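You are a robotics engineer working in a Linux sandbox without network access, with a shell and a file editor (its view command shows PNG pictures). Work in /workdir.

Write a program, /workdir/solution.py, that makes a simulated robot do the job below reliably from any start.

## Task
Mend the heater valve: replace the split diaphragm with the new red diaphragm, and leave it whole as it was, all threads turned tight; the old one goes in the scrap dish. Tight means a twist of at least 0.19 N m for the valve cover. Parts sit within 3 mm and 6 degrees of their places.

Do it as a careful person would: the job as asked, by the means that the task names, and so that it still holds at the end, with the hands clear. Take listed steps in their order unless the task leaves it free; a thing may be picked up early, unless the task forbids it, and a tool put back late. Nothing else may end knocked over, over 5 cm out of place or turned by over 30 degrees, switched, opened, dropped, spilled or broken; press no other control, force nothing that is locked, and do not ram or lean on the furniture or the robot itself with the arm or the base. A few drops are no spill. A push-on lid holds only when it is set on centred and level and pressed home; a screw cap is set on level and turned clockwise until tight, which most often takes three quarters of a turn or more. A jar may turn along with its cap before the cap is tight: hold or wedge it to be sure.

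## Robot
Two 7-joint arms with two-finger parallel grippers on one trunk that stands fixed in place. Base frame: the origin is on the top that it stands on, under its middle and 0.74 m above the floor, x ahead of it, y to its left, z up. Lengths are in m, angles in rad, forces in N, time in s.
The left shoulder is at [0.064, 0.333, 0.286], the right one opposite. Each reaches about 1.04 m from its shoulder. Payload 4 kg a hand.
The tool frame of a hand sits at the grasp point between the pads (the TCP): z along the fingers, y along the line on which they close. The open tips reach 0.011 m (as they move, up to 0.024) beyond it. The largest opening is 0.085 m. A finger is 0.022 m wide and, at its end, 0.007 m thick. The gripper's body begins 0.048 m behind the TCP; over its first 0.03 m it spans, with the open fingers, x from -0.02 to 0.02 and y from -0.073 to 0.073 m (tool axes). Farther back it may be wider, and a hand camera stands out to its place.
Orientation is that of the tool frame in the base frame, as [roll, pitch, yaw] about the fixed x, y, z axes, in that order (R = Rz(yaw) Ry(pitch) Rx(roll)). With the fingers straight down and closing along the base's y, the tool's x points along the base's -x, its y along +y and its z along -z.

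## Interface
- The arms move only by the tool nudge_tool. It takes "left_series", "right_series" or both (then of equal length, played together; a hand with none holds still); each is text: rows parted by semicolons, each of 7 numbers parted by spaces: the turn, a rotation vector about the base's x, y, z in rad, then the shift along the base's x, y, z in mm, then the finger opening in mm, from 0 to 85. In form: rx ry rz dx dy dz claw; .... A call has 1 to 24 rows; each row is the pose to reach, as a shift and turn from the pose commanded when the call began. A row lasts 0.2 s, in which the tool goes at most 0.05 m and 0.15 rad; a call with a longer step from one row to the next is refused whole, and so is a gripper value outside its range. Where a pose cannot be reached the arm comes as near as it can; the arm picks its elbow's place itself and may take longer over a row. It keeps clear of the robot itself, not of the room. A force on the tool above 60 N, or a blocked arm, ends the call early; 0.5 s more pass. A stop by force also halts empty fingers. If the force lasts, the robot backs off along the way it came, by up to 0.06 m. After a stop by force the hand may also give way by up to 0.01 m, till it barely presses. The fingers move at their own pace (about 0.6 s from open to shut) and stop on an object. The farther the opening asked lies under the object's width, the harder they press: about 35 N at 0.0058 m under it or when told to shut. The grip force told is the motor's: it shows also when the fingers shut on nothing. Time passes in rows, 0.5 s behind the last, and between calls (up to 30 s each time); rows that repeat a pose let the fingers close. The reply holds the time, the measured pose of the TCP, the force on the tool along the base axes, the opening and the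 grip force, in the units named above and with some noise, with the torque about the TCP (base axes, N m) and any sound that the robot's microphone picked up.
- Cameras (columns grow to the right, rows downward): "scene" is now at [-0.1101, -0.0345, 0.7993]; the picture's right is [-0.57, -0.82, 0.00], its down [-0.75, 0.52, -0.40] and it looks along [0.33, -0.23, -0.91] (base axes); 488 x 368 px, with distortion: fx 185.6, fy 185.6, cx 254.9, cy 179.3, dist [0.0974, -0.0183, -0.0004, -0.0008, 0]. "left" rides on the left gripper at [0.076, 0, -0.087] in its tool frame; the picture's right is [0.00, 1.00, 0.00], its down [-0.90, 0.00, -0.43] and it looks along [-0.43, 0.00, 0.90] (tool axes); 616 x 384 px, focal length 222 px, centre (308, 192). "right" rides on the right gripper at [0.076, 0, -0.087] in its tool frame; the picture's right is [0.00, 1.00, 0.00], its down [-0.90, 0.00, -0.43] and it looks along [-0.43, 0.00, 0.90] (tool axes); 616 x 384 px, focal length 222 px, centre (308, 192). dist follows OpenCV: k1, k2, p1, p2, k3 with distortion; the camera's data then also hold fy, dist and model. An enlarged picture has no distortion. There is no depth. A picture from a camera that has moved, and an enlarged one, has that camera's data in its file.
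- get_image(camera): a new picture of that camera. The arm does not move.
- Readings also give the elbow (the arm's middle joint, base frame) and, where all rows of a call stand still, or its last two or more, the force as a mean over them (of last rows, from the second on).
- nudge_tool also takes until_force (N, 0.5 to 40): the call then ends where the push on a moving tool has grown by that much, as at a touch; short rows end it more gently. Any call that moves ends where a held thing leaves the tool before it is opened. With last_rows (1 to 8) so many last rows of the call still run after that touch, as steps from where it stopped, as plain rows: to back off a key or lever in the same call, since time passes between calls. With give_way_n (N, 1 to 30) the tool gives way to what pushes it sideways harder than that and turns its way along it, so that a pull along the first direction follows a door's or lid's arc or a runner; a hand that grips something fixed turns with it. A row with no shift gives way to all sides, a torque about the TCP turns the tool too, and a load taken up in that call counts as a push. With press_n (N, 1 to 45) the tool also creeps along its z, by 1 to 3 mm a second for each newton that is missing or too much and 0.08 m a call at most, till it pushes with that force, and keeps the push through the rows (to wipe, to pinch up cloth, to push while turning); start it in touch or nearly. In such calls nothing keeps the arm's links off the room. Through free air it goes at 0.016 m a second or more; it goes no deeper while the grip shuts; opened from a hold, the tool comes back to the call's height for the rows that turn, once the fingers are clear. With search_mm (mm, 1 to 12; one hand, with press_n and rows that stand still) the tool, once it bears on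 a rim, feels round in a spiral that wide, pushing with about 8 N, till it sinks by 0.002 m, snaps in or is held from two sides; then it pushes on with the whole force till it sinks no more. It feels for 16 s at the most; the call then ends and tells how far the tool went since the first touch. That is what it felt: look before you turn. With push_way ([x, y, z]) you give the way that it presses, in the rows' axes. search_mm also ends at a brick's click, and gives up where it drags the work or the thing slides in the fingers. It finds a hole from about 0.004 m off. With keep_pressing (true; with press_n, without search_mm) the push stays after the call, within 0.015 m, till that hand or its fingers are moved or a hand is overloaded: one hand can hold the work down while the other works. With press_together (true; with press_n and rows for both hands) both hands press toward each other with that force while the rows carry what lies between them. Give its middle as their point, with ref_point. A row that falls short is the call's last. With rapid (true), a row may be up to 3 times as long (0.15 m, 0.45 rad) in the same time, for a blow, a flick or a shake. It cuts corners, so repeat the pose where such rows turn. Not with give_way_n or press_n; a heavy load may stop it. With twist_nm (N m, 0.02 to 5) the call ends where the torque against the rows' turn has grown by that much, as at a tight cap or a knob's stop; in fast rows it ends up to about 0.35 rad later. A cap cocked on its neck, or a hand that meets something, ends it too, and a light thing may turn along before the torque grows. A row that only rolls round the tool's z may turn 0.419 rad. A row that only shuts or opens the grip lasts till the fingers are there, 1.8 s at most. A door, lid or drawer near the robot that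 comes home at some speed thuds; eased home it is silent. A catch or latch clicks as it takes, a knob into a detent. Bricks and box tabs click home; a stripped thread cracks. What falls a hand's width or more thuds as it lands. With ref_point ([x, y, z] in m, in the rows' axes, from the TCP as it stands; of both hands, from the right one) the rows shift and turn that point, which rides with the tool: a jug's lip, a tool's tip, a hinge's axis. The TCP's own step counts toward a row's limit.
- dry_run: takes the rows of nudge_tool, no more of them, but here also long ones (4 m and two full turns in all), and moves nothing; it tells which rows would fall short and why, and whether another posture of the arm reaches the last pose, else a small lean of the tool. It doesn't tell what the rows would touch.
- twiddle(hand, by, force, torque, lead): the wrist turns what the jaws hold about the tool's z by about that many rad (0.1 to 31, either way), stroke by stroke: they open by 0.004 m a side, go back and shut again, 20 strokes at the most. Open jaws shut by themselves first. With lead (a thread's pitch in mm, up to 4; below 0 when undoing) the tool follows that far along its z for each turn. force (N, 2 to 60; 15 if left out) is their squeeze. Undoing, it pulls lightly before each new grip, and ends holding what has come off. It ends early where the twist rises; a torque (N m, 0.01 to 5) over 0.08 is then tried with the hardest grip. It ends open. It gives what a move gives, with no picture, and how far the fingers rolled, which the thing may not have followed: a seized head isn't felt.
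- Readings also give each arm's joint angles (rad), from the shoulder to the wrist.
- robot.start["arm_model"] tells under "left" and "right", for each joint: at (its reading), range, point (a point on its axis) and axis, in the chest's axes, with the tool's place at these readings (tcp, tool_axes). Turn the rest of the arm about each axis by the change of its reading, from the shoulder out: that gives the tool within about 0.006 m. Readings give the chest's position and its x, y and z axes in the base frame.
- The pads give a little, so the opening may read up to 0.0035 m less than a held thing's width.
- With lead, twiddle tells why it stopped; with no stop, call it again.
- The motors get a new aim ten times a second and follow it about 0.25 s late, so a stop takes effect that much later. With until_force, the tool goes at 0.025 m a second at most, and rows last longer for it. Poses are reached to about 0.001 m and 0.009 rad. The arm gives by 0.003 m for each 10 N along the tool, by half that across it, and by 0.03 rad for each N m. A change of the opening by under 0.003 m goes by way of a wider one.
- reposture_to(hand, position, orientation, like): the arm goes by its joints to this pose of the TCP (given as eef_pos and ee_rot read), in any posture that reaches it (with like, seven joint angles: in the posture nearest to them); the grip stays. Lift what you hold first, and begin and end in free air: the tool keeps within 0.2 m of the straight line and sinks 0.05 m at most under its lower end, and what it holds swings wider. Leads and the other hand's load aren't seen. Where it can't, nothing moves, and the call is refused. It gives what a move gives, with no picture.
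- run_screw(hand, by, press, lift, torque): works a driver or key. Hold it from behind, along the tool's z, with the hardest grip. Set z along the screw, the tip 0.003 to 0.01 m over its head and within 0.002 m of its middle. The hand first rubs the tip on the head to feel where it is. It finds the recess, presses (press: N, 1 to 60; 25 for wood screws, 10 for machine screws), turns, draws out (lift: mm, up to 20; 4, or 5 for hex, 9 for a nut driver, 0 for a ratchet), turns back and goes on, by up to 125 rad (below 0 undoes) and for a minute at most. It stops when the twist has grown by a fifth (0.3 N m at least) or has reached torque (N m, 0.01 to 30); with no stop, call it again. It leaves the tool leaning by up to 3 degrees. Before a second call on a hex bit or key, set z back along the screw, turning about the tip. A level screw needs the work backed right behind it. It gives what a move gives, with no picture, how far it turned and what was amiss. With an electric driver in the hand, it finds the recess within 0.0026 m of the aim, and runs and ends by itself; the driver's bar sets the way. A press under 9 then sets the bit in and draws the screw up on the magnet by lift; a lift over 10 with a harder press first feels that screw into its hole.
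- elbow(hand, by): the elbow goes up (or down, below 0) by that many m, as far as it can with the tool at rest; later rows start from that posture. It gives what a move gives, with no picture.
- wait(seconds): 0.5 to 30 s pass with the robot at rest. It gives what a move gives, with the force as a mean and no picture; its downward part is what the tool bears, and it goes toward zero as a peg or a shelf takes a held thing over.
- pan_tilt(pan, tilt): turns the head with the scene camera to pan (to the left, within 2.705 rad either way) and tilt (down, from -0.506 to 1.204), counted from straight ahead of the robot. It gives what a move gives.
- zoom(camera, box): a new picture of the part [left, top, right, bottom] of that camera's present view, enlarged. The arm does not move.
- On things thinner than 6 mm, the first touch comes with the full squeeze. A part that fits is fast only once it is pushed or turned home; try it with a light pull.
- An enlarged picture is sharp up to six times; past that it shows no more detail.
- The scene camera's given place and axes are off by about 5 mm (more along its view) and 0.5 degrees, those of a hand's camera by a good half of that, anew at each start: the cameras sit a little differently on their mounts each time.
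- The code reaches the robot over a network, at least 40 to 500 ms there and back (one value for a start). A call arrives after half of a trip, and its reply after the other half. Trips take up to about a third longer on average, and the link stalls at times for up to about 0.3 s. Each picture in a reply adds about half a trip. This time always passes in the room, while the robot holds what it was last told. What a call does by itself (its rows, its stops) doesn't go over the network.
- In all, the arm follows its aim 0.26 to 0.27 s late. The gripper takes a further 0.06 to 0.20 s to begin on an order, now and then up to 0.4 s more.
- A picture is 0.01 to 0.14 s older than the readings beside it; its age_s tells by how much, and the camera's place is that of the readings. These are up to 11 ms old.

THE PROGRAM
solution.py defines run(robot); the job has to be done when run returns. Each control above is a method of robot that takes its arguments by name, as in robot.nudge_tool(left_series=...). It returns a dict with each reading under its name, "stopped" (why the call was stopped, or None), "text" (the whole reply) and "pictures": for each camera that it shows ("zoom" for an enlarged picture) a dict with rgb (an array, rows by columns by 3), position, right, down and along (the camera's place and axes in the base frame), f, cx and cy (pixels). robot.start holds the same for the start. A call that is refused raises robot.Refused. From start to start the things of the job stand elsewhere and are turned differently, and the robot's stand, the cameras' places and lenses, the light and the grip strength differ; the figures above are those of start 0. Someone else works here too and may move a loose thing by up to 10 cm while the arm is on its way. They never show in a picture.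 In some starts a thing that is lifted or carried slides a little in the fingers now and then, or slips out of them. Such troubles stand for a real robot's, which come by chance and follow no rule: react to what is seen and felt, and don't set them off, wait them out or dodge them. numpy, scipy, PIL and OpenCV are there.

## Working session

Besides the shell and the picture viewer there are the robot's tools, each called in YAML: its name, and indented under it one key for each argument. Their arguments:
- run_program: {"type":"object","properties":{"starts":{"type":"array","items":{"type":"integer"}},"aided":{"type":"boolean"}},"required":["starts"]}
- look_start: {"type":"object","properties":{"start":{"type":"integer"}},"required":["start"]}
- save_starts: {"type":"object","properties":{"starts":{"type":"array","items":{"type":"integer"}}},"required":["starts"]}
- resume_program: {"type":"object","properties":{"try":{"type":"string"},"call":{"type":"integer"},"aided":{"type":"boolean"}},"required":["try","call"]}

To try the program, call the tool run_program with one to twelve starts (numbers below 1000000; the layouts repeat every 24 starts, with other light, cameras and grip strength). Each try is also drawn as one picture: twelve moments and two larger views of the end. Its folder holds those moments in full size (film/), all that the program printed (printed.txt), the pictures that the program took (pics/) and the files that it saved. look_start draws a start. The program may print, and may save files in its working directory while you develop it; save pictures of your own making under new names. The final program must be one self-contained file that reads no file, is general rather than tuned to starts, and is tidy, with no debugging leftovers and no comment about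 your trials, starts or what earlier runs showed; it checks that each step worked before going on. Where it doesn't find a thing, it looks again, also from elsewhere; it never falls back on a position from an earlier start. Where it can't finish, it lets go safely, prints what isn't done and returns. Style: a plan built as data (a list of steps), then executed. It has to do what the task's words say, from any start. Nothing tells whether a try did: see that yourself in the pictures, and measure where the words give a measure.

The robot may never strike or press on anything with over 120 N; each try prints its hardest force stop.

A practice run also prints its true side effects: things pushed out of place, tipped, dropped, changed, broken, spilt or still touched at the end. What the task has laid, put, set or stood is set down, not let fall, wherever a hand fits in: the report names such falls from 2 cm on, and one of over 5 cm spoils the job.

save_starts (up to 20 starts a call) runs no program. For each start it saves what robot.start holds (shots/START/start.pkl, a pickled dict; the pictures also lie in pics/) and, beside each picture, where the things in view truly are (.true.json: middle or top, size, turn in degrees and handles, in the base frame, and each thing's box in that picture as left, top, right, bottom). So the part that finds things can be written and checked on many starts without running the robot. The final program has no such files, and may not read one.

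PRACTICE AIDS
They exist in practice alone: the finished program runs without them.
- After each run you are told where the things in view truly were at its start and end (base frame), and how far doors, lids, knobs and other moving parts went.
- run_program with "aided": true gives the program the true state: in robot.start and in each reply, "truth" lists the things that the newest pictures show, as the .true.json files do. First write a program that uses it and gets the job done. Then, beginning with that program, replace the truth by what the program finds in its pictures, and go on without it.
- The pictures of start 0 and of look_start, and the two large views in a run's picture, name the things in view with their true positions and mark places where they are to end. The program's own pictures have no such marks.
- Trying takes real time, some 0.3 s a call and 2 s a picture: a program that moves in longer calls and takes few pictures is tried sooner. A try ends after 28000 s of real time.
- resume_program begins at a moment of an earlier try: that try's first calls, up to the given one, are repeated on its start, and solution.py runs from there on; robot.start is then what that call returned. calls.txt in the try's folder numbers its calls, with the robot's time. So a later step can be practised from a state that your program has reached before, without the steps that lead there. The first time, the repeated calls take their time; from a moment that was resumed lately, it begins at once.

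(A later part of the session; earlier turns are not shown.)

View /workdir/runs/048_start356/film.png

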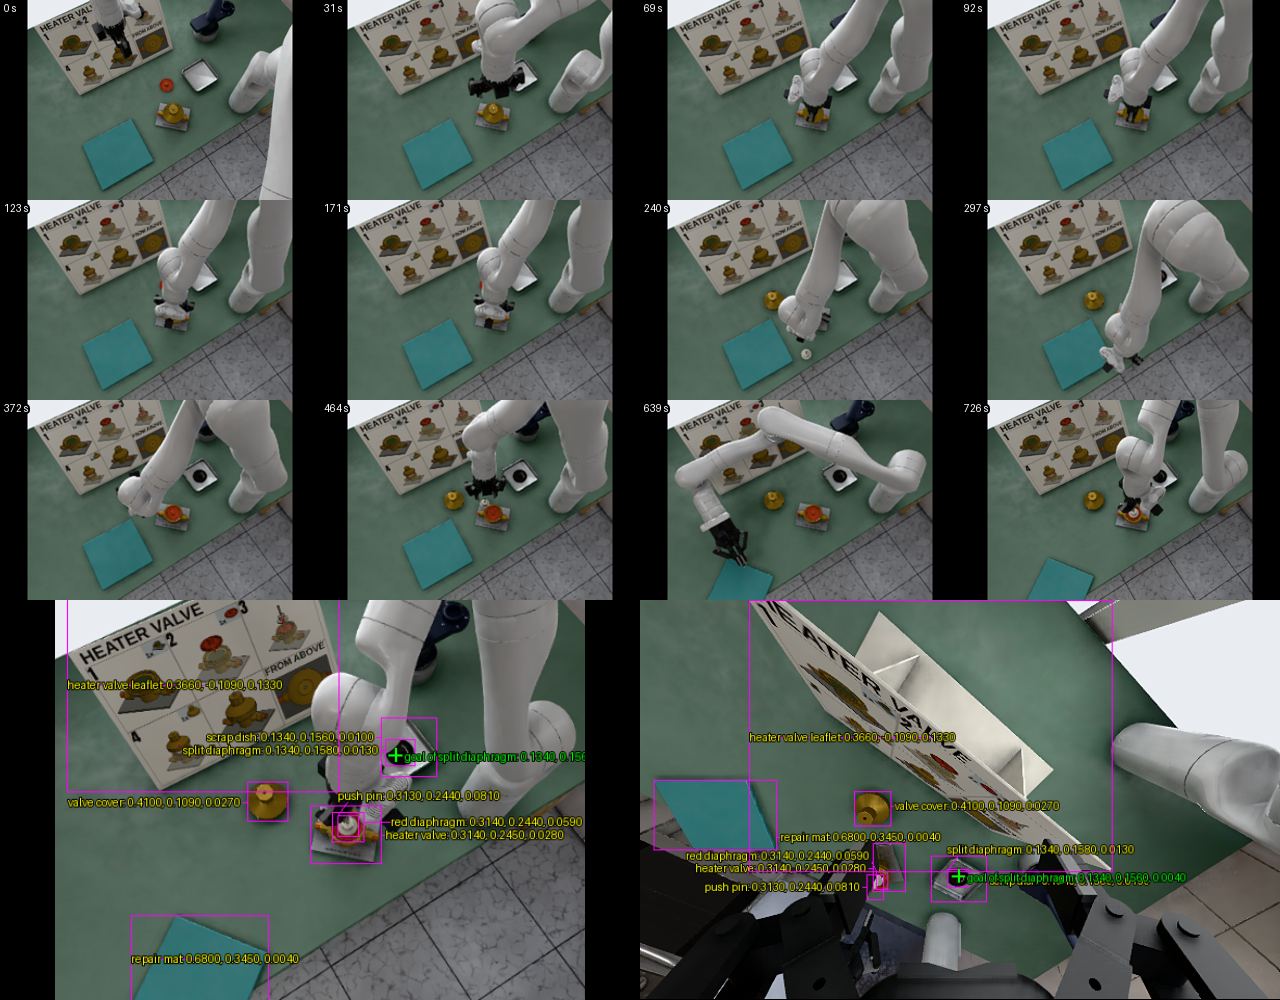

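```bash
cd /workdir && ls && ls runs | tail -12 && wc -l src/* && cat build.sh && cat src/50_job.py
```

```text
build.sh
dev
mont.py
pics
runs
shots
show_starts.py
solution.py
src
start0
046_start358
047_start418
047_start426
047_start427
048_start346
048_start349
048_start351
048_start352
048_start353
048_start356
048_start358
048_start360
   88 src/00_head.py
   91 src/10_parts.py
  401 src/20_vision.py
  362 src/40_arm.py
  885 src/50_job.py
 1827 total
#!/bin/bash
# build.sh [dev]
cd /workdir; cat src/[0-9]*.py > solution.py; [ "$1" = dev ] && cat dev/hooks.py >> solution.py
python -c "import ast;ast.parse(open('solution.py').read())"; wc -l solution.py

# ---------------------------------------------------------------- the work

YAWS = np.linspace(0, TURN, 48, endpoint=False)
SPINS = (np.zeros((len(YAWS), 3)), turn_by(YAWS[:, None] * UP))
LEANS = (0.0, 0.17, -0.17, 0.35, -0.35, 0.52)
FLAT = TURN / 8
TILTED, FALLEN = 0.05, 0.7
# The cover is tight from 0.19 N m on; the aim leaves room for the noise of the readings.
TIGHT_AIM = 0.28
# The valve stands loose.  Pressed to the table, it does not turn along with its cover.
LIGHT_PRESS, FIRM_PRESS = ({"press_n": force, "push_way": [0, 0, -1]} for force in (6, 16))
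LIGHT_PULL = {"press_n": 5, "push_way": [0, 0, 1]}
# A stroke ends at either end of the thread, with too little twist to take the valve round.
GENTLY = {"pace": 0.07, "twist_nm": 0.12}
SHIFT_PER_NEWTON = 0.0001


def grip_width(part):
    return 2 * part.posts[-1][0]


def clear_opening(part):
    return grip_width(part) + 0.022


def hover_height(part):
    """How far the hand rises from its grip to be well clear of the part."""
    return height_of(part) - part.bite + 0.03


def rest_height(part):
    """The height at which the part's foot comes to rest when it is set into the valve."""
    return part.seat + (THREAD_LENGTH if part is COVER else 0)


def hold_on(part, lean):
    """The hand's pose in the part's frame when it grips the part with this lean."""
    axes, low_side = hand_axes(0.0, lean), np.copysign(0.011, lean)
    corner = np.array([low_side * (1 - abs(lean) / 0.8), 0, part.bite])
    return corner - axes @ [low_side, 0, tip_reach(grip_width(part))], axes


def around(pose, hold):
    """The hand's poses with this hold on a part at this pose, one for each yaw."""
    return compose(pose, compose(SPINS, hold))


def level_at(point):
    return np.array(point, float), np.eye(3)


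def apart(a, b):
    """The distance between points as seen from above."""
    return length((a - b)[..., :2])


def hull(part, pose, margin):
    """Points round the part, for a picture to take in."""
    (_, radius, near, far, _), (top_radius, _, top) = part.edges[0], part.posts[-1]
    rings = [(radius + margin, np.nanmin([near, far])), (radius + margin, far), (top_radius, top + margin)]
    return pose[0] + np.vstack([r * ROUND[::8] + z * UP for r, z in rings]) @ pose[1].T


class Repair:
    """What is known of the things on the table, and the steps of the job."""

    def __init__(self, robot):
        self.room = Room()
        self.arms = [Arm(robot, hand, self.room) for hand in ("left", "right")]
        self.arm = None
        self.poses = {}
        self.last_seen = {}
        self.fitted = [OLD, PIN, COVER]
        self.tries = 0
        self.bad_yaws = []
        self.surface = np.full(GRID.shape[:2], np.nan)

    # -- keeping track

    @property
    def valve(self):
        """What the valve looks like now."""
        looks = ((COVER, SHUT), (OLD, WORN), (NEW, MENDED))
        return next((look for part, look in looks if part in self.fitted), EMPTY)

    @property
    def centre(self):
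        return self.poses["valve"][0] * [1, 1, 0]

    @property
    def valve_top(self):
        return max([RIM_HEIGHT] + [part.seat + height_of(part) for part in self.fitted])

    def seat_of(self, part):
        return level_at(self.centre + part.seat * UP)

    def note(self, thing, pose, sure=True):
        """Takes note of where a thing is, or seems to be, and renews the obstacles."""
        self.poses[thing.name] = pose
        if sure:
            self.last_seen[thing.name] = pose[0]
        things = self.room.things
        things["valve"] = [(*self.centre[:2], PLATE_RADIUS, 0, PLATE_HEIGHT),
                           (*self.centre[:2], 0.04, 0, self.valve_top)]
        for part in (COVER, PIN, OLD, NEW, DISH):
            things.pop(part.name, None)
            if part in self.fitted:
                self.poses[part.name], self.last_seen[part.name] = self.seat_of(part), self.centre
            elif part.name in self.poses and part is not self.arm.held:
                x, y, z = self.poses[part.name][0]
                things[part.name] = [(x, y, part.posts[0][0], 0, z + height_of(part))]

    def count_in(self, part):
        """Takes note that the part now sits in the valve, and so tells where that is."""
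        if part not in self.fitted:
            self.fitted.append(part)
            place = self.poses[part.name][0] * [1, 1, 0]
            self.note(self.valve, level_at(place + (rest_height(part) - part.seat) * UP))

    def beside(self, part):
        """The names of the part and of what it lies in, which the fingers may come close to."""
        place = self.poses[part.name][0]
        return [part.name] + [name for name in ("valve", DISH.name) if apart(self.poses[name][0], place) < 0.06]

    def look(self):
        view = self.arm.look()
        self.chart(view)
        return view

    def chart(self, view):
        """Renews the map of the bare, level places."""
        bare = np.full(self.surface.shape, np.nan)
        for shade, height in SURFACES.items():
            values, seen = view.shade_at(shade, GRID + height * UP)
            bare[values > 0.5] = height
        self.surface = np.where(seen > 0, bare, self.surface)

    # -- finding things

    def haunt(self, thing):
        """Where a thing is to be expected: a middle, and a reach round it."""
        return (self.last_seen[thing.name], 0.14) if thing.name in self.last_seen else (self.centre, 0.33)

    def candidates(self, thing, views, least):
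        """The places where these views seem to show a thing, the likeliest first."""
        if thing is DISH:
            found = spot_dish(views)
        else:
            found = spot_part(views, thing, [0.0] if thing.seat is None else [0.004, thing.seat], least)
        if self.poses:
            middle, reach = self.haunt(thing)
            found = [(score - 2 * max(apart(place, middle) - reach, 0), place) for score, place in found]
        others = set(self.room.things) - set(LOOKALIKES.get(thing.name, ()))
        places = [place for score, place in sorted(found, key=lambda peak: -peak[0]) if score > least]
        return [place for place in places
                if (apart(place, self.centre) < 0.03 if place[2] > 0.02 else self.room.distance(place, others) > 0.008)]

    def spot(self, thing, views):
        """The likeliest pose of a thing in these views; None if they don't show it."""
        return next(map(level_at, self.candidates(thing, views, 0.4)), None)

    def lookout(self, places, weights):
        """An easy, new pose high over the table whose camera sees most of the places, and which it sees."""
        arm = self.arm
        _, bearing = arm.bearing(weights @ places / weights.sum())
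        radius, swing, height, roll = (grid.ravel() for grid in np.meshgrid(
            (0.24, 0.31, 0.38), (-0.6, -0.3, 0, 0.3, 0.6), (0.26, 0.35), (-2.2, -1.5, -0.7, 0, 0.7, 1.5, 2.2)))
        points, axes = arm.over(radius, bearing + swing, height), hand_axes(bearing + swing + roll, 0.0)
        seen = arm.sight(points, axes, places) & (length(places - points[:, None]) < 0.52)
        change = np.abs(roll - arm.roll)
        cost = arm.strain(points, axes) - seen @ weights / weights.sum() + 0.03 * np.abs(swing)
        best = np.argmin(cost + 0.01 * change + 0.2 * (change < 0.5))
        return (points[best], axes[best]), seen[best]

    def search(self, thing):
        """Looks for a thing from here and then from other places, till it is seen."""
        middle, reach = self.haunt(thing)
        places = GRID[::8, ::8].reshape(-1, 3)
        places = places[(apart(places, middle) < reach) & (self.room.distance(places, self.room.things) > 0.03)]
        weights = np.ones(len(places))
        for _ in range(7):
            pose = self.spot(thing, [self.look()])
            if pose is not None:
                return self.note(thing, pose, sure=thing is DISH)
            goal, seen = self.lookout(places, weights)
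            self.arm.travel(goal)
            weights[seen] *= 0.15
        raise Trouble(f"the {thing.name} is not to be seen")

    def find_valve(self):
        """Draws both hands back and looks round, and if need be again from farther forward, for the valve.
        Takes note of the leaflet; gives the valve's pose and the views."""
        self.room.things.clear()
        views = [arm.first_view for arm in self.arms]
        for arm in self.arms:
            arm.rise_to(PARK_HEIGHT)
        for forward in (0.0, 0.8):
            for arm in self.arms:
                for roll in np.copysign(1.5, arm.roll) * np.array([1, 0, -1]):
                    arm.travel(arm.parked(roll, forward))
                    views.append(arm.look())
                if forward:
                    arm.travel(arm.parked(roll))
            self.room.leaflet = find_leaflet(views)
            for view in views:
                view.screens.update(self.room.screens())
                self.chart(view)
            valve = self.spot(SHUT, views)
            if valve is not None:
                return valve, views
        raise Trouble("the valve is not to be seen")

    def viewpoint(self, goal, targets, rise):
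        """A pose near the goal and at least by rise over it, from which the targets are in plain view."""
        arm = self.arm
        up, side, across = (grid.ravel() for grid in np.meshgrid(
            (0, 0.02, 0.05, 0.09, 0.14), (-0.11, -0.08, -0.06, -0.04, -0.02, 0, 0.025, 0.05),
            (-0.09, -0.05, 0, 0.05, 0.09)))
        yaw = yaw_and_lean(goal[1])[0]
        offsets = np.outer(up + rise, UP) + np.outer(side, heading(yaw)) + np.outer(across, heading(yaw + TURN / 4))
        points, axes = goal[0] + offsets, np.broadcast_to(goal[1], (len(offsets), 3, 3))
        cost = arm.strain(points, axes) - 2 * arm.sight(points, axes, targets).mean(1) + 3 * length(offsets)
        return points[np.argmin(cost)], goal[1]

    def measure(self, part, slack):
        """Fits a part in a close picture of where it should be; gives its pose, or None, and the picture."""
        expected = self.poses[part.name]
        view = self.arm.zoom(hull(part, expected, 0.015))
        pose, quality = fit(part, [view], expected, slack)
        if quality < 0.7:
            guess = self.spot(part, [view])
            if guess is not None:
                pose, quality = max((pose, quality), fit(part, [view], guess, slack), key=lambda result: result[1])
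        if quality <= 0.45 or tilt_of(pose[1][:, 2]) > FALLEN:
            return None, view
        if part is SHUT:
            return (pose[0], turn_by(flats_of(view, pose[0] + height_of(SHUT) * UP) * UP)), view
        if tilt_of(pose[1][:, 2]) > TILTED:
            pose = self.second_view(part, pose, view)
        return pose if tilt_of(pose[1][:, 2]) > TILTED else level_at(pose[0]), view

    def approach(self, part, plan, slack, rise):
        """Goes to look at a part from near the pose that plan gives for working on it, till the part
        is found where it was expected; gives that pose."""
        for _ in range(5):
            expected = self.poses[part.name]
            self.arm.travel(self.viewpoint(plan(), hull(part, expected, 0.004), rise))
            pose, _ = self.measure(part, slack)
            if pose is None:
                self.search(part)
                continue
            self.note(part, pose)
            if length(pose[0] - expected[0]) < 0.012:
                return plan()
        raise Trouble(f"the {part.name} could not be measured")

    def second_view(self, part, pose, view):
        """Settles the tilt of a part with a picture from another side."""
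        points, axes = around(level_at(pose[0] + 0.1 * UP), hold_on(part, 0.0))
        change = np.abs(wrap(YAWS - yaw_and_lean(self.arm.aim[1])[0]))
        best = np.argmin(self.arm.strain(points, axes) + np.abs(change - 1.6))
        self.arm.travel(self.viewpoint((points[best], axes[best]), hull(part, pose, 0.004), 0))
        views = [view, self.arm.zoom(hull(part, pose, 0.015))]
        fits = [fit(part, views, start, TUMBLING) for start in (pose, level_at(pose[0]))]
        better, quality = max(fits, key=lambda result: result[1])
        return better if quality > 0.45 else pose

    def view_dish(self, part, hold, rise):
        """Goes to look at the whole dish, till it is found where it was expected; gives its place."""
        rings = np.vstack([radius * ROUND[::6] for radius in (0.04, 0.085)])
        for _ in range(4):
            expected = self.poses[DISH.name][0]
            self.arm.travel(self.viewpoint(self.at_dish(part, hold)[0], expected + rings, rise))
            self.search(DISH)
            if apart(self.poses[DISH.name][0], expected) < 0.025:
                return self.poses[DISH.name][0]
        raise Trouble("the dish could not be measured")

    def lies_in_dish(self, part):
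        """Looks whether the part lies in the dish, if it may."""
        if self.arm.held or apart(self.poses[part.name][0], self.poses[DISH.name][0]) > DISH_SIDE:
            return False
        dish = self.view_dish(part, hold_on(part, 0.0), 0.08)
        pose, _ = self.measure(part, TUMBLING)
        return pose is not None and apart(pose[0], dish) < 0.025

    def circle(self, place, distance):
        """Takes the camera to three sides of a place in turn, looking down at it aslant from this distance."""
        arm = self.arm
        roll, lean = (grid.ravel() for grid in np.meshgrid(np.linspace(-2.5, 2.5, 21), np.linspace(-0.2, 0.5, 8)))
        axes = hand_axes(arm.bearing(place)[1] + roll, lean)
        points = place - axes @ (arm.camera[0] + distance * np.array([-0.3, 0, 0.95]))
        cost = 2 * arm.strain(points, axes, opening=WIDE_OPEN) - 0.5 * lean
        chosen = [np.argmin(cost + 0.1 * np.abs(np.abs(roll) - 2))]
        for _ in range(2):
            cost = cost + np.maximum(1 - np.abs(wrap(roll - roll[chosen[-1]])) / 2, 0) ** 2
            chosen.append(np.argmin(cost))
        for index in sorted(chosen, key=lambda k: -roll[k] * np.copysign(1, arm.roll)):
            if arm.way_to((points[index], axes[index]), WIDE_OPEN) is not None:
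                arm.travel((points[index], axes[index]), WIDE_OPEN)
            yield

    def close_ups(self, place, reach):
        return [self.arm.zoom(place + reach * np.vstack([np.eye(3), -np.eye(3)])) for _ in self.circle(place, 0.21)]

    def seek_solid(self, part, views):
        """Looks from near where the views show the part's silhouette best."""
< truncated lines 342-592 >
...me} met something before the place where it was to stand")
        self.let_go()

    def put_down_by_touch(self):
        part = self.arm.held
        place = self.free_place(part, invert(self.arm.in_hand))
        self.carry_to(place, ())
        self.lower(-0.045, 0.002)
        self.let_go()
        self.note(part, level_at(place))

    def free_place(self, part, hold):
        """A bare, level place near the valve, clear of all things, that the hand can get at with this hold."""
        self.look()
        bare = sum(ndimage.distance_transform_edt(self.surface == height) for height in SURFACES.values()) * CELL
        places = (GRID + np.nan_to_num(self.surface)[..., None] * UP)[::5, ::5]
        spare, gap = (room - part.posts[0][0] for room in (bare[::5, ::5], self.room.distance(places)))
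        costs = length(places - self.centre) + 4 * np.maximum(0.03 - spare, 0) + 3 * np.maximum(0.06 - gap, 0)
        roomy = (spare > 0.012) & (gap > 0.03)
        choices = []
        for near, place in sorted(zip(costs[roomy], places[roomy]), key=lambda choice: choice[0])[:120]:
            goal, cost = self.over_floor(part, place, hold, ())
            choices.append((near + cost, place, goal))
        while choices:
            _, place, goal = min(choices, key=lambda choice: choice[0])
            if self.arm.way_to(goal, self.arm.width) is not None:
                return place
            choices = [choice for choice in choices if apart(choice[1], place) > 0.08]
        raise Trouble(f"no free place for the {part.name} is seen")

    def insert(self, part):
        """Lowers the held part into its place in the valve, feeling round if it catches."""
        arm = self.arm
        home = rest_height(part)
        rise = self.valve_top + arm.sag + 0.006 - part.seat
        goal = self.approach(self.valve, lambda: self.at_valve(part, invert(arm.in_hand))[0], SLIDING, rise)
        if PIN in self.fitted:
            self.check_seat(PIN, SLIDING)
        arm.travel(raised(goal, rise))
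        self.check_hold()
        goal = self.upright_over(self.centre + (self.valve_top + 0.004) * UP)
        if arm.move(goal, step=0.004, until_force=4):
            raise Trouble(f"the {part.name} met the valve too early")
        arm.settle(goal[0])
        step = 0.002 if part is COVER else 0.001
        if all(self.lower(home - 0.008, step, force) > home + part.guide for force in (3, 5)):
            arm.rest(search_mm=3, **LIGHT_PRESS)
        if not -0.003 < arm.foot[2] - home < part.guide + 0.001:
            raise Trouble(f"the {part.name} does not go in")

    def check_seat(self, part, slack):
        """Sees that the part sits in the valve as it should."""
        pose, _ = self.measure(part, slack)
        if pose is None or apart(pose[0], self.centre) > 0.015 or abs(pose[0][2] - rest_height(part)) > 0.007 \
                or tilt_of(pose[1][:, 2]) > 0.085:
            raise Trouble(f"the {part.name} does not sit right")
        self.note(part, pose)

    # -- turning the cover

    def screwed(self, pose, angle):
        """The hand's pose on the cover when that is turned by this angle."""
        spin = turn_by(angle * UP)
        return self.centre + spin @ (pose[0] - self.centre) + angle / TURN * THREAD_PITCH * UP, spin @ pose[1]

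    def turn(self, start, angle, pace, **options):
        """Turns the gripped cover from this pose of the hand; tells if it was stopped."""
        angles = np.linspace(0, angle, int(np.ceil(abs(angle) / pace)) + 1)
        return self.arm.play([self.screwed(start, share) for share in angles], **options)

    def follows_pull(self):
        """Pulls lightly at the gripped cover; tells whether it rises."""
        arm, height = self.arm, self.arm.pose[0][2]
        if arm.play([arm.aim] * 8, **LIGHT_PULL):
            raise Trouble("the hand was stopped while it pulled at the cover")
        return arm.pose[0][2] > height + 0.0015 and arm.force[2] > -4

    def regrip(self, start, angle):
        """Lets go of the cover after a stroke, turns the hand back and grips again; gives the hand's pose.
        A stroke round a wrong centre ends with a push from the side, by which the centre is corrected."""
        arm, (place, axes) = self.arm, self.poses["valve"]
        shift = SHIFT_PER_NEWTON * (arm.force - arm.force @ turn_by(angle * UP))
        self.note(SHUT, (place + shift, axes))
        start = raised((start[0] + shift, start[1]), angle / TURN * THREAD_PITCH)
        arm.fingers(clear_opening(COVER))
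        angles = np.linspace(angle, 0, int(np.ceil(abs(angle) / ROW_TURN)) + 1)
        if arm.play([self.screwed(start, share) for share in angles]):
            raise Trouble("the hand met something as it turned back")
        self.grip(COVER, grip_width(COVER))
        return start

    def grip_cover(self, way):
        """Grips the cover on the valve for strokes this way round; gives the hand's pose and their angle."""
        def plan():
            strokes = [(self.stroke(hold_on(COVER, lean), way), lean) for lean in LEANS]
            return min(strokes, key=lambda choice: choice[0][1] + 0.4 * abs(choice[1]))[0]

        self.arm.unwind()
        self.approach(SHUT, lambda: plan()[0], FREE, hover_height(COVER))
        goal, _, angle = plan()
        return self.close_on(COVER, goal), angle

    def tighten(self):
        """Turns the gripped cover on in small steps, by its flats, till it is tight."""
        arm, twists = self.arm, [0.0, 0.0]
        if arm.width > grip_width(COVER) + 0.0012:
            self.regrip(self.screwed(arm.pose, FLAT / 2), -FLAT / 2)
        start = arm.pose
        for angle in -0.025 * np.arange(1, 17):
            arm.play([self.screwed(start, angle)] * 4, **FIRM_PRESS)
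            twists.append(arm.twist_about(self.centre))
            if np.mean(twists[-3:]) > TIGHT_AIM:
                break
        else:
            raise Trouble("the cover does not get tight")
        arm.fingers(clear_opening(COVER))
        arm.move(raised(arm.aim, hover_height(COVER)), step=0.01)

    # -- the steps

    def look_over_table(self):
        """Finds the valve, chooses the hand that works, and finds the new diaphragm and the dish."""
        valve, views = self.find_valve()
        self.arm, idle = sorted(self.arms, key=lambda arm: arm.bearing(valve[0])[0])
        self.note(SHUT, valve)
        for thing in (NEW, DISH):
            pose = self.spot(thing, views)
            if pose is not None:
                self.note(thing, pose)
        self.make_way(idle)
        for thing in (NEW, DISH):
            if thing.name not in self.poses:
                self.search(thing)
                self.make_way(idle)

    def make_way(self, idle):
        """Swings the idle hand outward no farther than the work needs."""
        bearings = idle.bearing(idle.aim[0])[1] + np.sign(idle.shoulder[1]) * np.linspace(0, 1, 11)
        points = idle.over(PARK_RADIUS, bearings, PARK_HEIGHT)
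        places = np.array([pose[0] for pose in self.poses.values()])
        best = np.argmax(np.minimum(apart(points[:, None], places).min(1), 0.21))
        self.room.things.pop("idle hand", None)
        if best:
            idle.travel((points[best], turn_by((bearings[best] - bearings[0]) * UP) @ idle.aim[1]))
        camera = compose(idle.pose, idle.camera)[0]
        self.room.things["idle hand"] = [(*idle.pose[0][:2], 0.08, PARK_HEIGHT - 0.015, 0.8),
                                         (*camera[:2], 0.035, camera[2] - 0.03, camera[2] + 0.1)]

    def check_camera(self):
        """Finds how the hand's camera sits, and its colour cast, from pictures of the valve from several sides."""
        arm, views = self.arm, []
        side = np.copysign(1, arm.roll)
        for roll, rise in ((1.6, 0.2), (1.6, 0.055), (0.0, 0.055), (-1.6, 0.055), (-0.8, 0.16)):
            yaw = arm.bearing(self.centre)[1] + side * roll
            grips = [compose((self.seat_of(COVER)[0], turn_by((yaw + more) * UP)), hold_on(COVER, lean))
                     for more in (0, -0.3, 0.3) for lean in (0.0, 0.2, 0.4)]
            grip = min(grips, key=lambda pose: arm.strain(*raised(pose, rise)))
            arm.travel(self.viewpoint(grip, hull(SHUT, self.poses["valve"], 0.01), rise))
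            pose, view = self.measure(SHUT, FREE)
            if pose is None:
                self.search(SHUT)
                raise Trouble("the valve was not where it had been seen")
            self.note(SHUT, level_at(pose[0] * [1, 1, 0]))
            views.append(view)
        mount, pose, error = calibrate(views, self.poses["valve"])
        if error > 0.0004:
            raise Trouble("the pictures of the valve do not agree")
        arm.mount[:] = mount
        arm.gains *= white_balance(views, STEEL_HUE)
        self.note(SHUT, pose)

    def unscrew_cover(self):
        """Loosens the cover with the valve pressed to the table, and turns it till it lifts off."""
        start, angle = self.grip_cover(1)
        in_hand = compose(invert(start), raised(self.poses["valve"], COVER.seat))
        if self.poses["valve"][0][2] < THREAD_LENGTH / 2:
            self.arm.rest(**FIRM_PRESS)
            if self.turn(start, FLAT, 0.04, **FIRM_PRESS):
                raise Trouble("the hand was stopped while it loosened the cover")
            start = self.regrip(start, FLAT)
        for _ in range(round(4 * TURN / angle)):
            stopped = self.turn(start, angle, **GENTLY)
            near_top = compose(self.screwed(start, angle), in_hand)[0][2] > rest_height(COVER) - 0.0005
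            if (stopped or near_top) and self.follows_pull():
                return self.take_up(COVER, in_hand)
            if stopped:
                break
            start = self.regrip(start, angle)
        raise Trouble("the cover does not come off")

    def put_aside(self, part):
        self.pick_up(part)
        self.set_down(self.free_place(part, invert(self.arm.in_hand)), ())
        if self.measure(part, TUMBLING)[0] is None:
            raise Trouble(f"the {part.name} is not seen where it was set down")

    def scrap(self, part):
        arm = self.arm
        if self.lies_in_dish(part):
            return
        self.pick_up(part, self.at_dish)
        dish = self.view_dish(part, invert(arm.in_hand), arm.carry_height + 0.016)
        self.set_down(dish + DISH_FLOOR * UP, [DISH.name])
        if not self.lies_in_dish(part):
            raise Trouble(f"the {part.name} is not in the dish")

    def fit_in(self, part):
        if part in self.fitted:
            return
        self.pick_up(part, self.at_valve)
        self.insert(part)
        self.let_go()
        # The rim hides too much of the diaphragm to judge its tilt, which shows in that of the pin.
        self.check_seat(part, SLIDING if part is NEW else TUMBLING)
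        self.count_in(part)

    def take_out(self, part):
        """Puts the part aside if it is in the hand or in the valve."""
        if self.arm.held is part or (not self.arm.held and "valve" in self.beside(part)):
            self.put_aside(part)

    def screw_on_cover(self):
        arm = self.arm
        self.fit_in(COVER)
        start, angle = self.grip_cover(-1)
        for stroke in range(round(-4 * TURN / angle)):
            if stroke:
                start = self.regrip(start, angle)
            if self.turn(start, angle, **GENTLY, **LIGHT_PRESS):
                break
        self.tighten()
        self.approach(SHUT, lambda: raised(arm.aim, -hover_height(COVER)), FREE, hover_height(COVER))
        if self.poses["valve"][0][2] > 0.0015:
            self.unscrew_cover()
            raise Trouble("the cover got tight before it was down")

    def withdraw(self):
        self.arm.travel(raised(self.arm.aim, max(0.25 - self.arm.aim[0][2], 0)))

    # -- after trouble

    def recover(self):
        """Forgets what has slipped out, and gets the hand clear of the work."""
        arm = self.arm
        if arm is None:
            return
        self.bad_yaws.append(yaw_and_lean(arm.aim[1])[0])
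        if arm.lost:
            self.note(arm.lost, level_at(arm.foot * [1, 1, 0]))
            arm.lost = None
        if arm.held:
            self.lift_clear(apart(arm.foot, self.centre) < PLATE_RADIUS + 0.04)
        else:
            arm.fingers(max(arm.width, clear_opening(COVER)))
            arm.rise_to(0.17, step=0.01)
            arm.unwind()

    def give_up(self):
        """Sets down what the hand still holds, on a free place or else right here, and takes the hand clear."""
        arm = self.arm
        if arm is None:
            return
        if arm.held:
            with suppress(Trouble):
                self.put_down_by_touch()
        if arm.held:
            self.lower(-0.045, 0.002)
            self.let_go()
        arm.rise_to(0.25)


OPENING = [
    ("look over the table", Repair.look_over_table),
    ("check the hand's camera", Repair.check_camera),
    ("unscrew the cover", Repair.pick_up, COVER),
    ("put the cover aside", Repair.put_aside, COVER),
    ("put the push pin aside", Repair.put_aside, PIN),
    ("lay the split diaphragm in the scrap dish", Repair.scrap, OLD),
]
FITTING = [
    ("fit the red diaphragm", Repair.fit_in, NEW),
    ("fit the push pin", Repair.fit_in, PIN),
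    ("set the cover on", Repair.fit_in, COVER),
    ("screw the cover tight", Repair.screw_on_cover),
]
ENDING = [
    ("see that the split diaphragm is still in the dish", Repair.scrap, OLD),
    ("take the hand clear", Repair.withdraw),
]
PLAN = OPENING + FITTING + ENDING
# If the fitting can't be got right, a part underneath may be out of place: all come out and go in anew.
FRESH_START = [
    ("get clear", Repair.recover),
    ("take the cover off again", Repair.take_out, COVER),
    ("take the push pin out again", Repair.take_out, PIN),
    ("take the red diaphragm out again", Repair.take_out, NEW),
] + FITTING + ENDING
ATTEMPTS, FRESH_STARTS = 8, 2


def carry_out(robot, repair, title, step, *arguments):
    """Tries a step, and after trouble again; tells whether it was done."""
    repair.bad_yaws.clear()
    for attempt in range(ATTEMPTS):
        try:
            if attempt:
                repair.recover()
            step(repair, *arguments)
            return True
        except (Trouble, ValueError, robot.Refused) as trouble:
            print(f"{title}: {trouble}")
    return False


def run(robot):
    repair, steps, fresh_starts = Repair(robot), PLAN, FRESH_STARTS
    while steps:
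        if carry_out(robot, repair, *steps[0]):
            steps = steps[1:]
        elif steps[0] in FITTING and fresh_starts:
            steps, fresh_starts = FRESH_START, fresh_starts - 1
        else:
            carry_out(robot, repair, "get clear", Repair.recover)
            carry_out(robot, repair, "let go safely", Repair.give_up)
            print("Not done: " + "; ".join(title for title, *_ in steps))
            return
    print("The valve is mended.")
```

```bash
cd /workdir && cat src/40_arm.py
```

```text
# ---------------------------------------------------------------- the arm and its room

# Balls (x, y, z, radius in the tool frame) that enclose the hand and the wrist.
HAND_BALLS = np.array([
    [0, -0.048, -0.035, 0.020], [0, 0.048, -0.035, 0.020],
    [0, -0.048, -0.065, 0.026], [0, 0.048, -0.065, 0.026],
    [0, 0, -0.085, 0.045], [0, 0, -0.130, 0.046], [-0.052, 0, -0.085, 0.030],
    [0.080, -0.010, -0.085, 0.025], [0.080, 0.010, -0.085, 0.025],
    [0.055, -0.028, -0.150, 0.028], [0.055, 0.028, -0.150, 0.028],
    [0, 0, -0.180, 0.048], [0, 0, -0.240, 0.052], [0, 0, -0.310, 0.062]])
# The camera mast between the arms, as upright posts (x, y, radius, bottom, top).
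MAST = [(0.0, 0.0, 0.055, 0.0, 0.12), (0.04, 0.0, 0.04, 0.05, 0.12), (-0.07, 0.0, 0.045, 0.05, 0.14),
        (-0.01, 0.0, 0.035, 0.0, 0.40), (-0.05, 0.0, 0.06, 0.40, 0.90)]
LINK_RADIUS, CLEARANCE = 0.055, 0.012
PARK_RADIUS, PARK_HEIGHT = 0.35, 0.38
DETOURS = (np.array([[0.0, 0.0], [0.05, 0.0], [0.1, 0.0]]), 0.1 * ROUND[::12, :2], 0.2 * ROUND[::12, :2])
ROW_SHIFT, ROW_TURN = 0.04, 0.125
ARM_GIVE = 0.00033
WIDE_OPEN, SHUT_TIGHT = 0.085, 0.0
ORIGIN = (np.zeros(3), np.eye(3))


def strides_along(points, axes, step):
    """How many rows each stride from one pose to the next needs, with rows of this length."""
    spins = length(turn_of(axes[1:] @ axes[:-1].transpose(0, 2, 1)))
    return np.maximum(length(np.diff(points, axis=0)) / step, spins / ROW_TURN) + 1e-6


class Room:
    """What the arm must keep off: upright posts, the leaflet and the table."""

    def __init__(self):
        self.fixed = list(MAST)
        self.things = {}
        self.leaflet = None

    def distance(self, points, skip=()):
        posts = np.array(self.fixed + [post for name, own in self.things.items()
                                       if name not in skip for post in own])
        x, y, z = (points[..., k, None] for k in range(3))
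        across = np.sqrt((x - posts[:, 0]) ** 2 + (y - posts[:, 1]) ** 2) - posts[:, 2]
        along = np.maximum(z - posts[:, 4], posts[:, 3] - z)
        outside = np.sqrt(np.maximum(across, 0) ** 2 + np.maximum(along, 0) ** 2)
        nearest = (outside + np.minimum(np.maximum(across, along), 0)).min(-1)
        if self.leaflet is not None:
            nearest = np.minimum(nearest, leaflet_distance(self.leaflet, points) - 0.008)
        return nearest

    def screens(self):
        """What hides the table from a camera."""
        boxes = np.array([[[x - 0.9 * r, y - 0.9 * r, bottom], [x + 0.9 * r, y + 0.9 * r, top]]
                          for x, y, r, bottom, top in self.fixed])
        screens = {"robot": (ORIGIN, boxes)}
        if self.leaflet is not None:
            half = LEAFLET_WIDTH / 2 + 0.012
            screens["leaflet"] = ((self.leaflet[0], self.leaflet[1] @ FACE),
                                  [[[-half, 0, -0.01], [half, 0.01, LEAFLET_SLOPE + 0.012]]])
            screens["its foot"] = (self.leaflet, [[[-half, -0.008, -0.01], [half, LEAFLET_DEPTH + 0.01, 0.005]]])
        return screens


class Arm:
    """One arm: its readings, its commanded pose, what it holds, and what poses suit it."""

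    def __init__(self, robot, hand, room):
        self.robot, self.hand, self.room = robot, hand, room
        model = robot.start["arm_model"][hand]
        joints = np.array(model["point"]) + robot.start["chest position"]
        self.shoulder = np.array([*joints[0, :2], joints[1, 2]])
        self.upper = length(joints[3] - joints[1])
        self.fore = length(joints[5] - joints[3])
        self.wrist = length(np.array(model["tcp"]) - model["point"][5])
        self.roll_sign = np.sign(np.array(model["axis"][6]) @ np.array(model["tool_axes"])[:, 2])
        room.fixed += [(*self.shoulder[:2], 0.050, 0.0, 0.20), (*self.shoulder[:2], 0.068, 0.20, 0.35)]
        self.reply = robot.start
        self.aim = self.pose
        self.first_place = np.array(self.bearing(self.aim[0]))
        self.park_bearing = 0.7 * self.first_place[1]
        self.opening = WIDE_OPEN
        self.held = self.in_hand = self.held_width = self.lost = None
        self.gains, self.mount = np.ones(3), np.zeros(6)
        self.gains *= white_balance([self.view(robot.start["pictures"][hand])], TABLE_HUE)
        self.first_view = self.view(robot.start["pictures"][hand])
        self.camera = compose(invert(self.pose), self.first_view.told)

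    # -- readings

    def read(self, name):
        return np.array(self.reply[f"{self.hand}_{name}"])

    @property
    def pose(self):
        return self.read("eef_pos"), Rotation.from_euler("xyz", self.read("ee_rot")).as_matrix()

    @property
    def width(self):
        return float(self.read("grip_width"))

    @property
    def force(self):
        return self.read("wrist_force")

    @property
    def foot(self):
        """Where the foot of the held part is."""
        return compose(self.pose, self.in_hand)[0]

    @property
    def sag(self):
        """How far the held part could slide down and still be in the fingers."""
        top = self.in_hand[0] + height_of(self.held) * self.in_hand[1][:, 2]
        return max(tip_reach(self.held_width) - top[2], 0.004)

    @property
    def carry_height(self):
        return self.sag + 0.014

    def is_at(self, pose, within):
        """Whether the tool, out to a span from its TCP, is at this pose."""
        point, axes = self.pose
        return max(length(point - pose[0]), 0.14 * length(turn_of(axes.T @ pose[1]))) < within

    def twist_about(self, point):
        """The torque on the hand about the vertical through this point."""
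        return float((self.read("moment") + np.cross(self.pose[0] - point, self.force))[2])

    # -- pictures

    def own_screens(self, pose):
        screens = {"fingers": (pose, finger_boxes(self.width))}
        if self.held:
            screens[self.held.name] = compose(pose, self.in_hand), boxes_of(self.held.posts)
        return screens

    def view(self, picture):
        return View(picture, self.gains, self.mount, {**self.room.screens(), **self.own_screens(self.pose)})

    def look(self):
        return self.view(self.robot.get_image(camera=self.hand)["pictures"][self.hand])

    def pixels_of(self, points):
        """Where points given in the tool frame lie in the camera's picture."""
        local = (points - self.camera[0]) @ self.camera[1]
        return self.first_view.centre + self.first_view.focal * local[..., :2] / np.maximum(local[..., 2:], 1e-6)

    def zoom(self, points):
        """An enlarged picture that takes in these points."""
        size = np.array(self.first_view.rgb.shape[1::-1])
        pixels = self.pixels_of((points - self.pose[0]) @ self.pose[1])
        low, high = pixels.min(0), pixels.max(0)
        half = size * np.clip(((high - low) / size).max(), 1 / 6, 0.9) / 2
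        middle = np.clip((low + high) / 2, half, size - half)
        box = [int(value) for value in (*(middle - half), *(middle + half))]
        return self.view(self.robot.zoom(camera=self.hand, box=box)["pictures"]["zoom"])

    def sight(self, points, axes, targets):
        """For each tool pose, which of the targets its camera sees."""
        local = np.einsum("nkj,nji->nki", targets - points[:, None], axes)
        pixels, size = self.pixels_of(local), np.array(self.first_view.rgb.shape[1::-1])
        return ((pixels > 20) & (pixels < size - 20)).all(-1) & ~hidden(self.camera[0], local, self.own_screens(ORIGIN))

    # -- judging poses

    def bearing(self, points):
        """Distance and direction of points from the arm's foot."""
        offset = points[..., :2] - self.shoulder[:2]
        return length(offset), np.arctan2(offset[..., 1], offset[..., 0])

    def over(self, radius, bearing, height):
        return self.shoulder * [1, 1, 0] + np.expand_dims(radius, -1) * heading(bearing) + np.multiply.outer(height, UP)

    def parked(self, roll, forward=0.0):
        """A pose high over the table, with the hand turned by roll.  It is drawn back, or lies forward of
        that by a share of the way to where the hand first stood; to the sides there may be walls."""
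        park = np.array([PARK_RADIUS, self.park_bearing])
        radius, bearing = park + forward * (self.first_place - park)
        return self.over(radius, bearing, PARK_HEIGHT), hand_axes(bearing + roll, 0.0)

    def strain(self, points, axes, skip=(), opening=None):
        """For each tool pose: 0 if it is easy to reach, elbow up, and clear of everything;
        about 1 where a joint's limit or an obstacle is met."""
        z = axes[..., 2] + 0 * points
        wrist = points - self.wrist * z
        offset = wrist - self.shoulder
        span, level = length(offset), length(offset[..., :2])
        out = unit(offset * [1, 1, 0])
        across = np.cross(UP, out)
        bend = np.arccos(np.clip((self.upper ** 2 + span ** 2 - self.fore ** 2) / (2 * self.upper * span), -1, 1))
        rise = np.arctan2(offset[..., 2], level) + bend
        elbow = self.shoulder + self.upper * (np.cos(rise)[..., None] * out + np.sin(rise)[..., None] * UP)
        forearm = unit(wrist - elbow)
        hinge = unit(np.cross(forearm, z))
        flex, twist, roll = np.arccos(np.clip([dot(forearm, z), dot(hinge, across), -dot(hinge, axes[..., 1])], -1, 1))

        links = np.stack([elbow, (elbow + wrist) / 2, (self.shoulder + 2 * elbow) / 3], -2)
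        gap = np.minimum(self.hand_gap(points, axes, skip, opening),
                         self.room.distance(links, skip).min(-1) - LINK_RADIUS)
        if self.room.leaflet is not None:
            # Behind a leaning hand the elbow may swing out and down by as much.
            for way in (-1, 1):
                swing = way * length(z[..., :2])[..., None] * across - (1 + z[..., 2:]) * UP
                swung = elbow + self.upper * np.sin(bend)[..., None] * swing
                links = np.stack([swung, (swung + wrist) / 2], -2)
                gap = np.minimum(gap, leaflet_distance(self.room.leaflet, links).min(-1) - LINK_RADIUS)

        excess = [(0.260 - span) / 0.016, (span - 0.705) / 0.025, (0.15 - level) / 0.06, (-0.5 - out[..., 0]) / 0.3,
                  (0.35 - flex) / 0.25, (flex - 1.8) / 0.2, (twist - 1.7) / 0.5, (roll - 2.45) / 0.45,
                  1 - gap / CLEARANCE]
        return np.maximum(excess, 0).max(0)

    def hand_gap(self, points, axes, skip, opening):
        """For each tool pose, how far the hand and what it holds keep from the obstacles and the table."""
        half = (self.width if opening is None else opening) / 2 + 0.006
        balls = np.vstack([HAND_BALLS, [[0, -half, 0.006, 0.013], [0, half, 0.006, 0.013]]])
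        if self.held:
            rim = self.held.posts[0][0] * ROUND[::12] - max(self.sag - 0.008, 0) * UP
            balls = np.vstack([balls, np.insert(self.in_hand[0] + rim @ self.in_hand[1].T, 3, 0.002, axis=1)])
        centres = points[..., None, :] + np.einsum("...ij,kj->...ki", axes, balls[:, :3])
        over_table = centres[..., :len(HAND_BALLS), 2] - HAND_BALLS[:, 3] + 0.006
        return np.minimum((self.room.distance(centres, skip) - balls[:, 3]).min(-1), over_table.min(-1))

    def roll_at(self, points, axes):
        """The hand's yaw, counted from straight away from the arm's foot."""
        return wrap(yaw_and_lean(axes)[0] - self.bearing(points)[1])

    @property
    def roll(self):
        """The same for the commanded pose, on the side that the last joint is wound to."""
        wound = -self.roll_sign * self.read("joint angles")[6]
        return wound + wrap(self.roll_at(*self.aim) - wound)

    # -- moving

    def play(self, poses, opening=None, **options):
        """Runs through the poses, a row each; tells why the arm stopped early, if it did."""
        if opening is not None:
            self.opening = min(opening, WIDE_OPEN)
        for first in range(0, len(poses), 24):
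            part = poses[first:first + 24]
            rows = [[*turn_of(axes @ self.aim[1].T), *(1000 * (point - self.aim[0])), 1000 * self.opening]
                    for point, axes in part]
            series = ";".join(" ".join(f"{value:.4f}" for value in row) for row in rows)
            self.reply = self.robot.nudge_tool(**{self.hand + "_series": series}, **options)
            self.aim = self.pose if self.reply["stopped"] or "search_mm" in options else part[-1]
            if "press_n" in options and not self.reply["stopped"]:
                # Pressing has sunk the commanded pose below the tool by as much as the arm gives.
                self.aim = raised(self.aim, self.pose[0][2] - ARM_GIVE * self.force[2] - self.aim[0][2])
            if self.held and (self.width < 0.7 * self.held_width or "left the tool" in str(self.reply["stopped"])):
                self.lost, self.held = self.held, None
                raise Trouble(f"the {self.lost.name} slipped out of the fingers")
            if self.reply["stopped"]:
                return self.reply["stopped"]
        return None

    def line(self, goal, step=ROW_SHIFT):
        """The rows of a straight move to the goal."""
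        shift, spin = goal[0] - self.aim[0], turn_of(goal[1] @ self.aim[1].T)
        count = int(max(1, np.ceil(length(shift) / step), np.ceil(length(spin) / ROW_TURN)))
        return [(self.aim[0] + shift * k / count, turn_by(spin * k / count) @ self.aim[1])
                for k in range(1, count + 1)]

    def move(self, goal, step=ROW_SHIFT, opening=None, **options):
        return self.play(self.line(goal, step), opening, **options)

    def rise_to(self, height, step=ROW_SHIFT):
        self.move(raised(self.aim, max(height - self.aim[0][2], 0)), step)

    def unwind(self):
        """Close to its foot the arm may wind up its shoulder joints; turns them back, high in free air."""
        if abs(self.read("joint angles")[2]) > 1.25:
            self.rise_to(PARK_HEIGHT)
            point, axes = self.parked(0.0)
            self.reply = self.robot.reposture_to(hand=self.hand, position=point.tolist(),
                                                 orientation=Rotation.from_matrix(axes).as_euler("xyz").tolist(),
                                                 like=[-self.park_bearing, 0.1, 0.0, 1.5, 0.0, 1.5, 0.0])
            self.aim = self.pose

    def rest(self, **options):
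        """Plays rows that stand still, which also gives the force as a mean."""
        self.play([self.aim] * 4, **options)

    def fingers(self, opening):
        self.play([self.aim] * 2, opening)

    def route(self, goal, bulge, opening):
        """A way that swings round the arm's foot, bulging outward and sideways, at heights that keep it
        clear, and low with a load.  Gives its cost and its poses."""
        ends = []
        for pose, roll in ((self.aim, self.roll), (goal, self.roll_at(*goal))):
            yaw, lean = yaw_and_lean(pose[1])
            askew = turn_of(hand_axes(yaw, lean).T @ pose[1])
            ends.append(np.array([*self.bearing(pose[0]), roll, lean, *askew]))
        path = np.linspace(*ends, 41)
        path[:, :2] += np.outer(np.sin(np.linspace(0, np.pi, len(path))), bulge / [1, PARK_RADIUS])
        track = self.over(path[:, 0], path[:, 1], 0.0)
        axes = hand_axes(path[:, 1] + path[:, 2], path[:, 3]) @ turn_by(path[:, 4:])
        strides = strides_along(track, axes, ROW_SHIFT) * ROW_SHIFT

        first, last = self.aim[0][2], goal[0][2]
        lowest = min(first, last)
        if self.held:
            lowest = min(lowest, self.carry_height - min((axes @ self.in_hand[0])[:, 2]))
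        heights = np.sort(np.append(np.arange(lowest, 0.45, 0.012), (first, last)))
        points = track[:, None] + heights[:, None] * UP
        toll = 2 + 300 * self.strain(points, axes[:, None], opening=opening) ** 2 + heights * (25 if self.held else -1)
        climb = np.cumsum(toll * np.gradient(heights), 1)
        level = np.searchsorted(heights, first)
        total, came_from = np.abs(climb[0] - climb[0, level]), [np.full(len(heights), level)]
        for k, stride in enumerate(strides, 1):
            options = total + stride * toll[k] + np.abs(climb[k, :, None] - climb[k])
            total = options.min(1)
            came_from.append(options.argmin(1))

        level = np.searchsorted(heights, last)
        cost, cells = total[level], []
        for k in reversed(range(len(path))):
            way = 1 if came_from[k][level] > level else -1
            cells += [(k, index) for index in range(level, came_from[k][level] + way, way)]
            level = came_from[k][level]
        stations, levels = np.array(cells[::-1]).T
        return cost, points[stations, levels], axes[stations]

    def way_to(self, goal, opening):
        """The poses of the best way to the goal; None if none is clear."""
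        ways = []
        for bulges in DETOURS:
            ways += [self.route(goal, bulge, opening) for bulge in bulges]
            _, points, axes = min(ways, key=lambda way: way[0])
            strain = self.strain(points, axes, opening=opening)
            excess = strain.max() - max(strain[0], strain[-1])
            if excess < 0.5:
                break
        return (points, axes) if excess < 1 else None

    def travel(self, goal, opening=None):
        """Goes to the goal by a way that is clear."""
        if not self.is_at(self.aim, 0.004):
            self.aim = self.pose
        way = self.way_to(goal, max(self.width, opening or 0))
        if way is None:
            raise Trouble("there is no clear way")
        points, axes = way
        rows = np.append(0, np.cumsum(strides_along(points, axes, 0.015 if self.held else 0.025)))
        marks = np.interp(np.linspace(0, rows[-1], int(rows[-1]) + 2)[1:], rows, np.arange(len(rows)))
        between = Slerp(np.arange(len(axes)), Rotation.from_matrix(axes))(marks).as_matrix()
        places = np.stack([np.interp(marks, np.arange(len(points)), values) for values in points.T], -1)
        stopped = self.play(list(zip(places, between)), opening)
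        if not stopped and not self.is_at(goal, 0.0016):
            self.aim = self.pose
            stopped = self.move(goal)
        if stopped or not self.is_at(goal, 0.006):
            self.aim = self.pose
            raise Trouble(f"the arm did not get there ({stopped})")

    def settle(self, point):
        """Corrects the commanded pose till the hand stands right over the point."""
        for _ in range(3):
            error = (point - self.pose[0]) * [1, 1, 0]
            if length(error) < 0.0006:
                break
            self.move((self.aim[0] + 0.7 * error, self.aim[1]))
```

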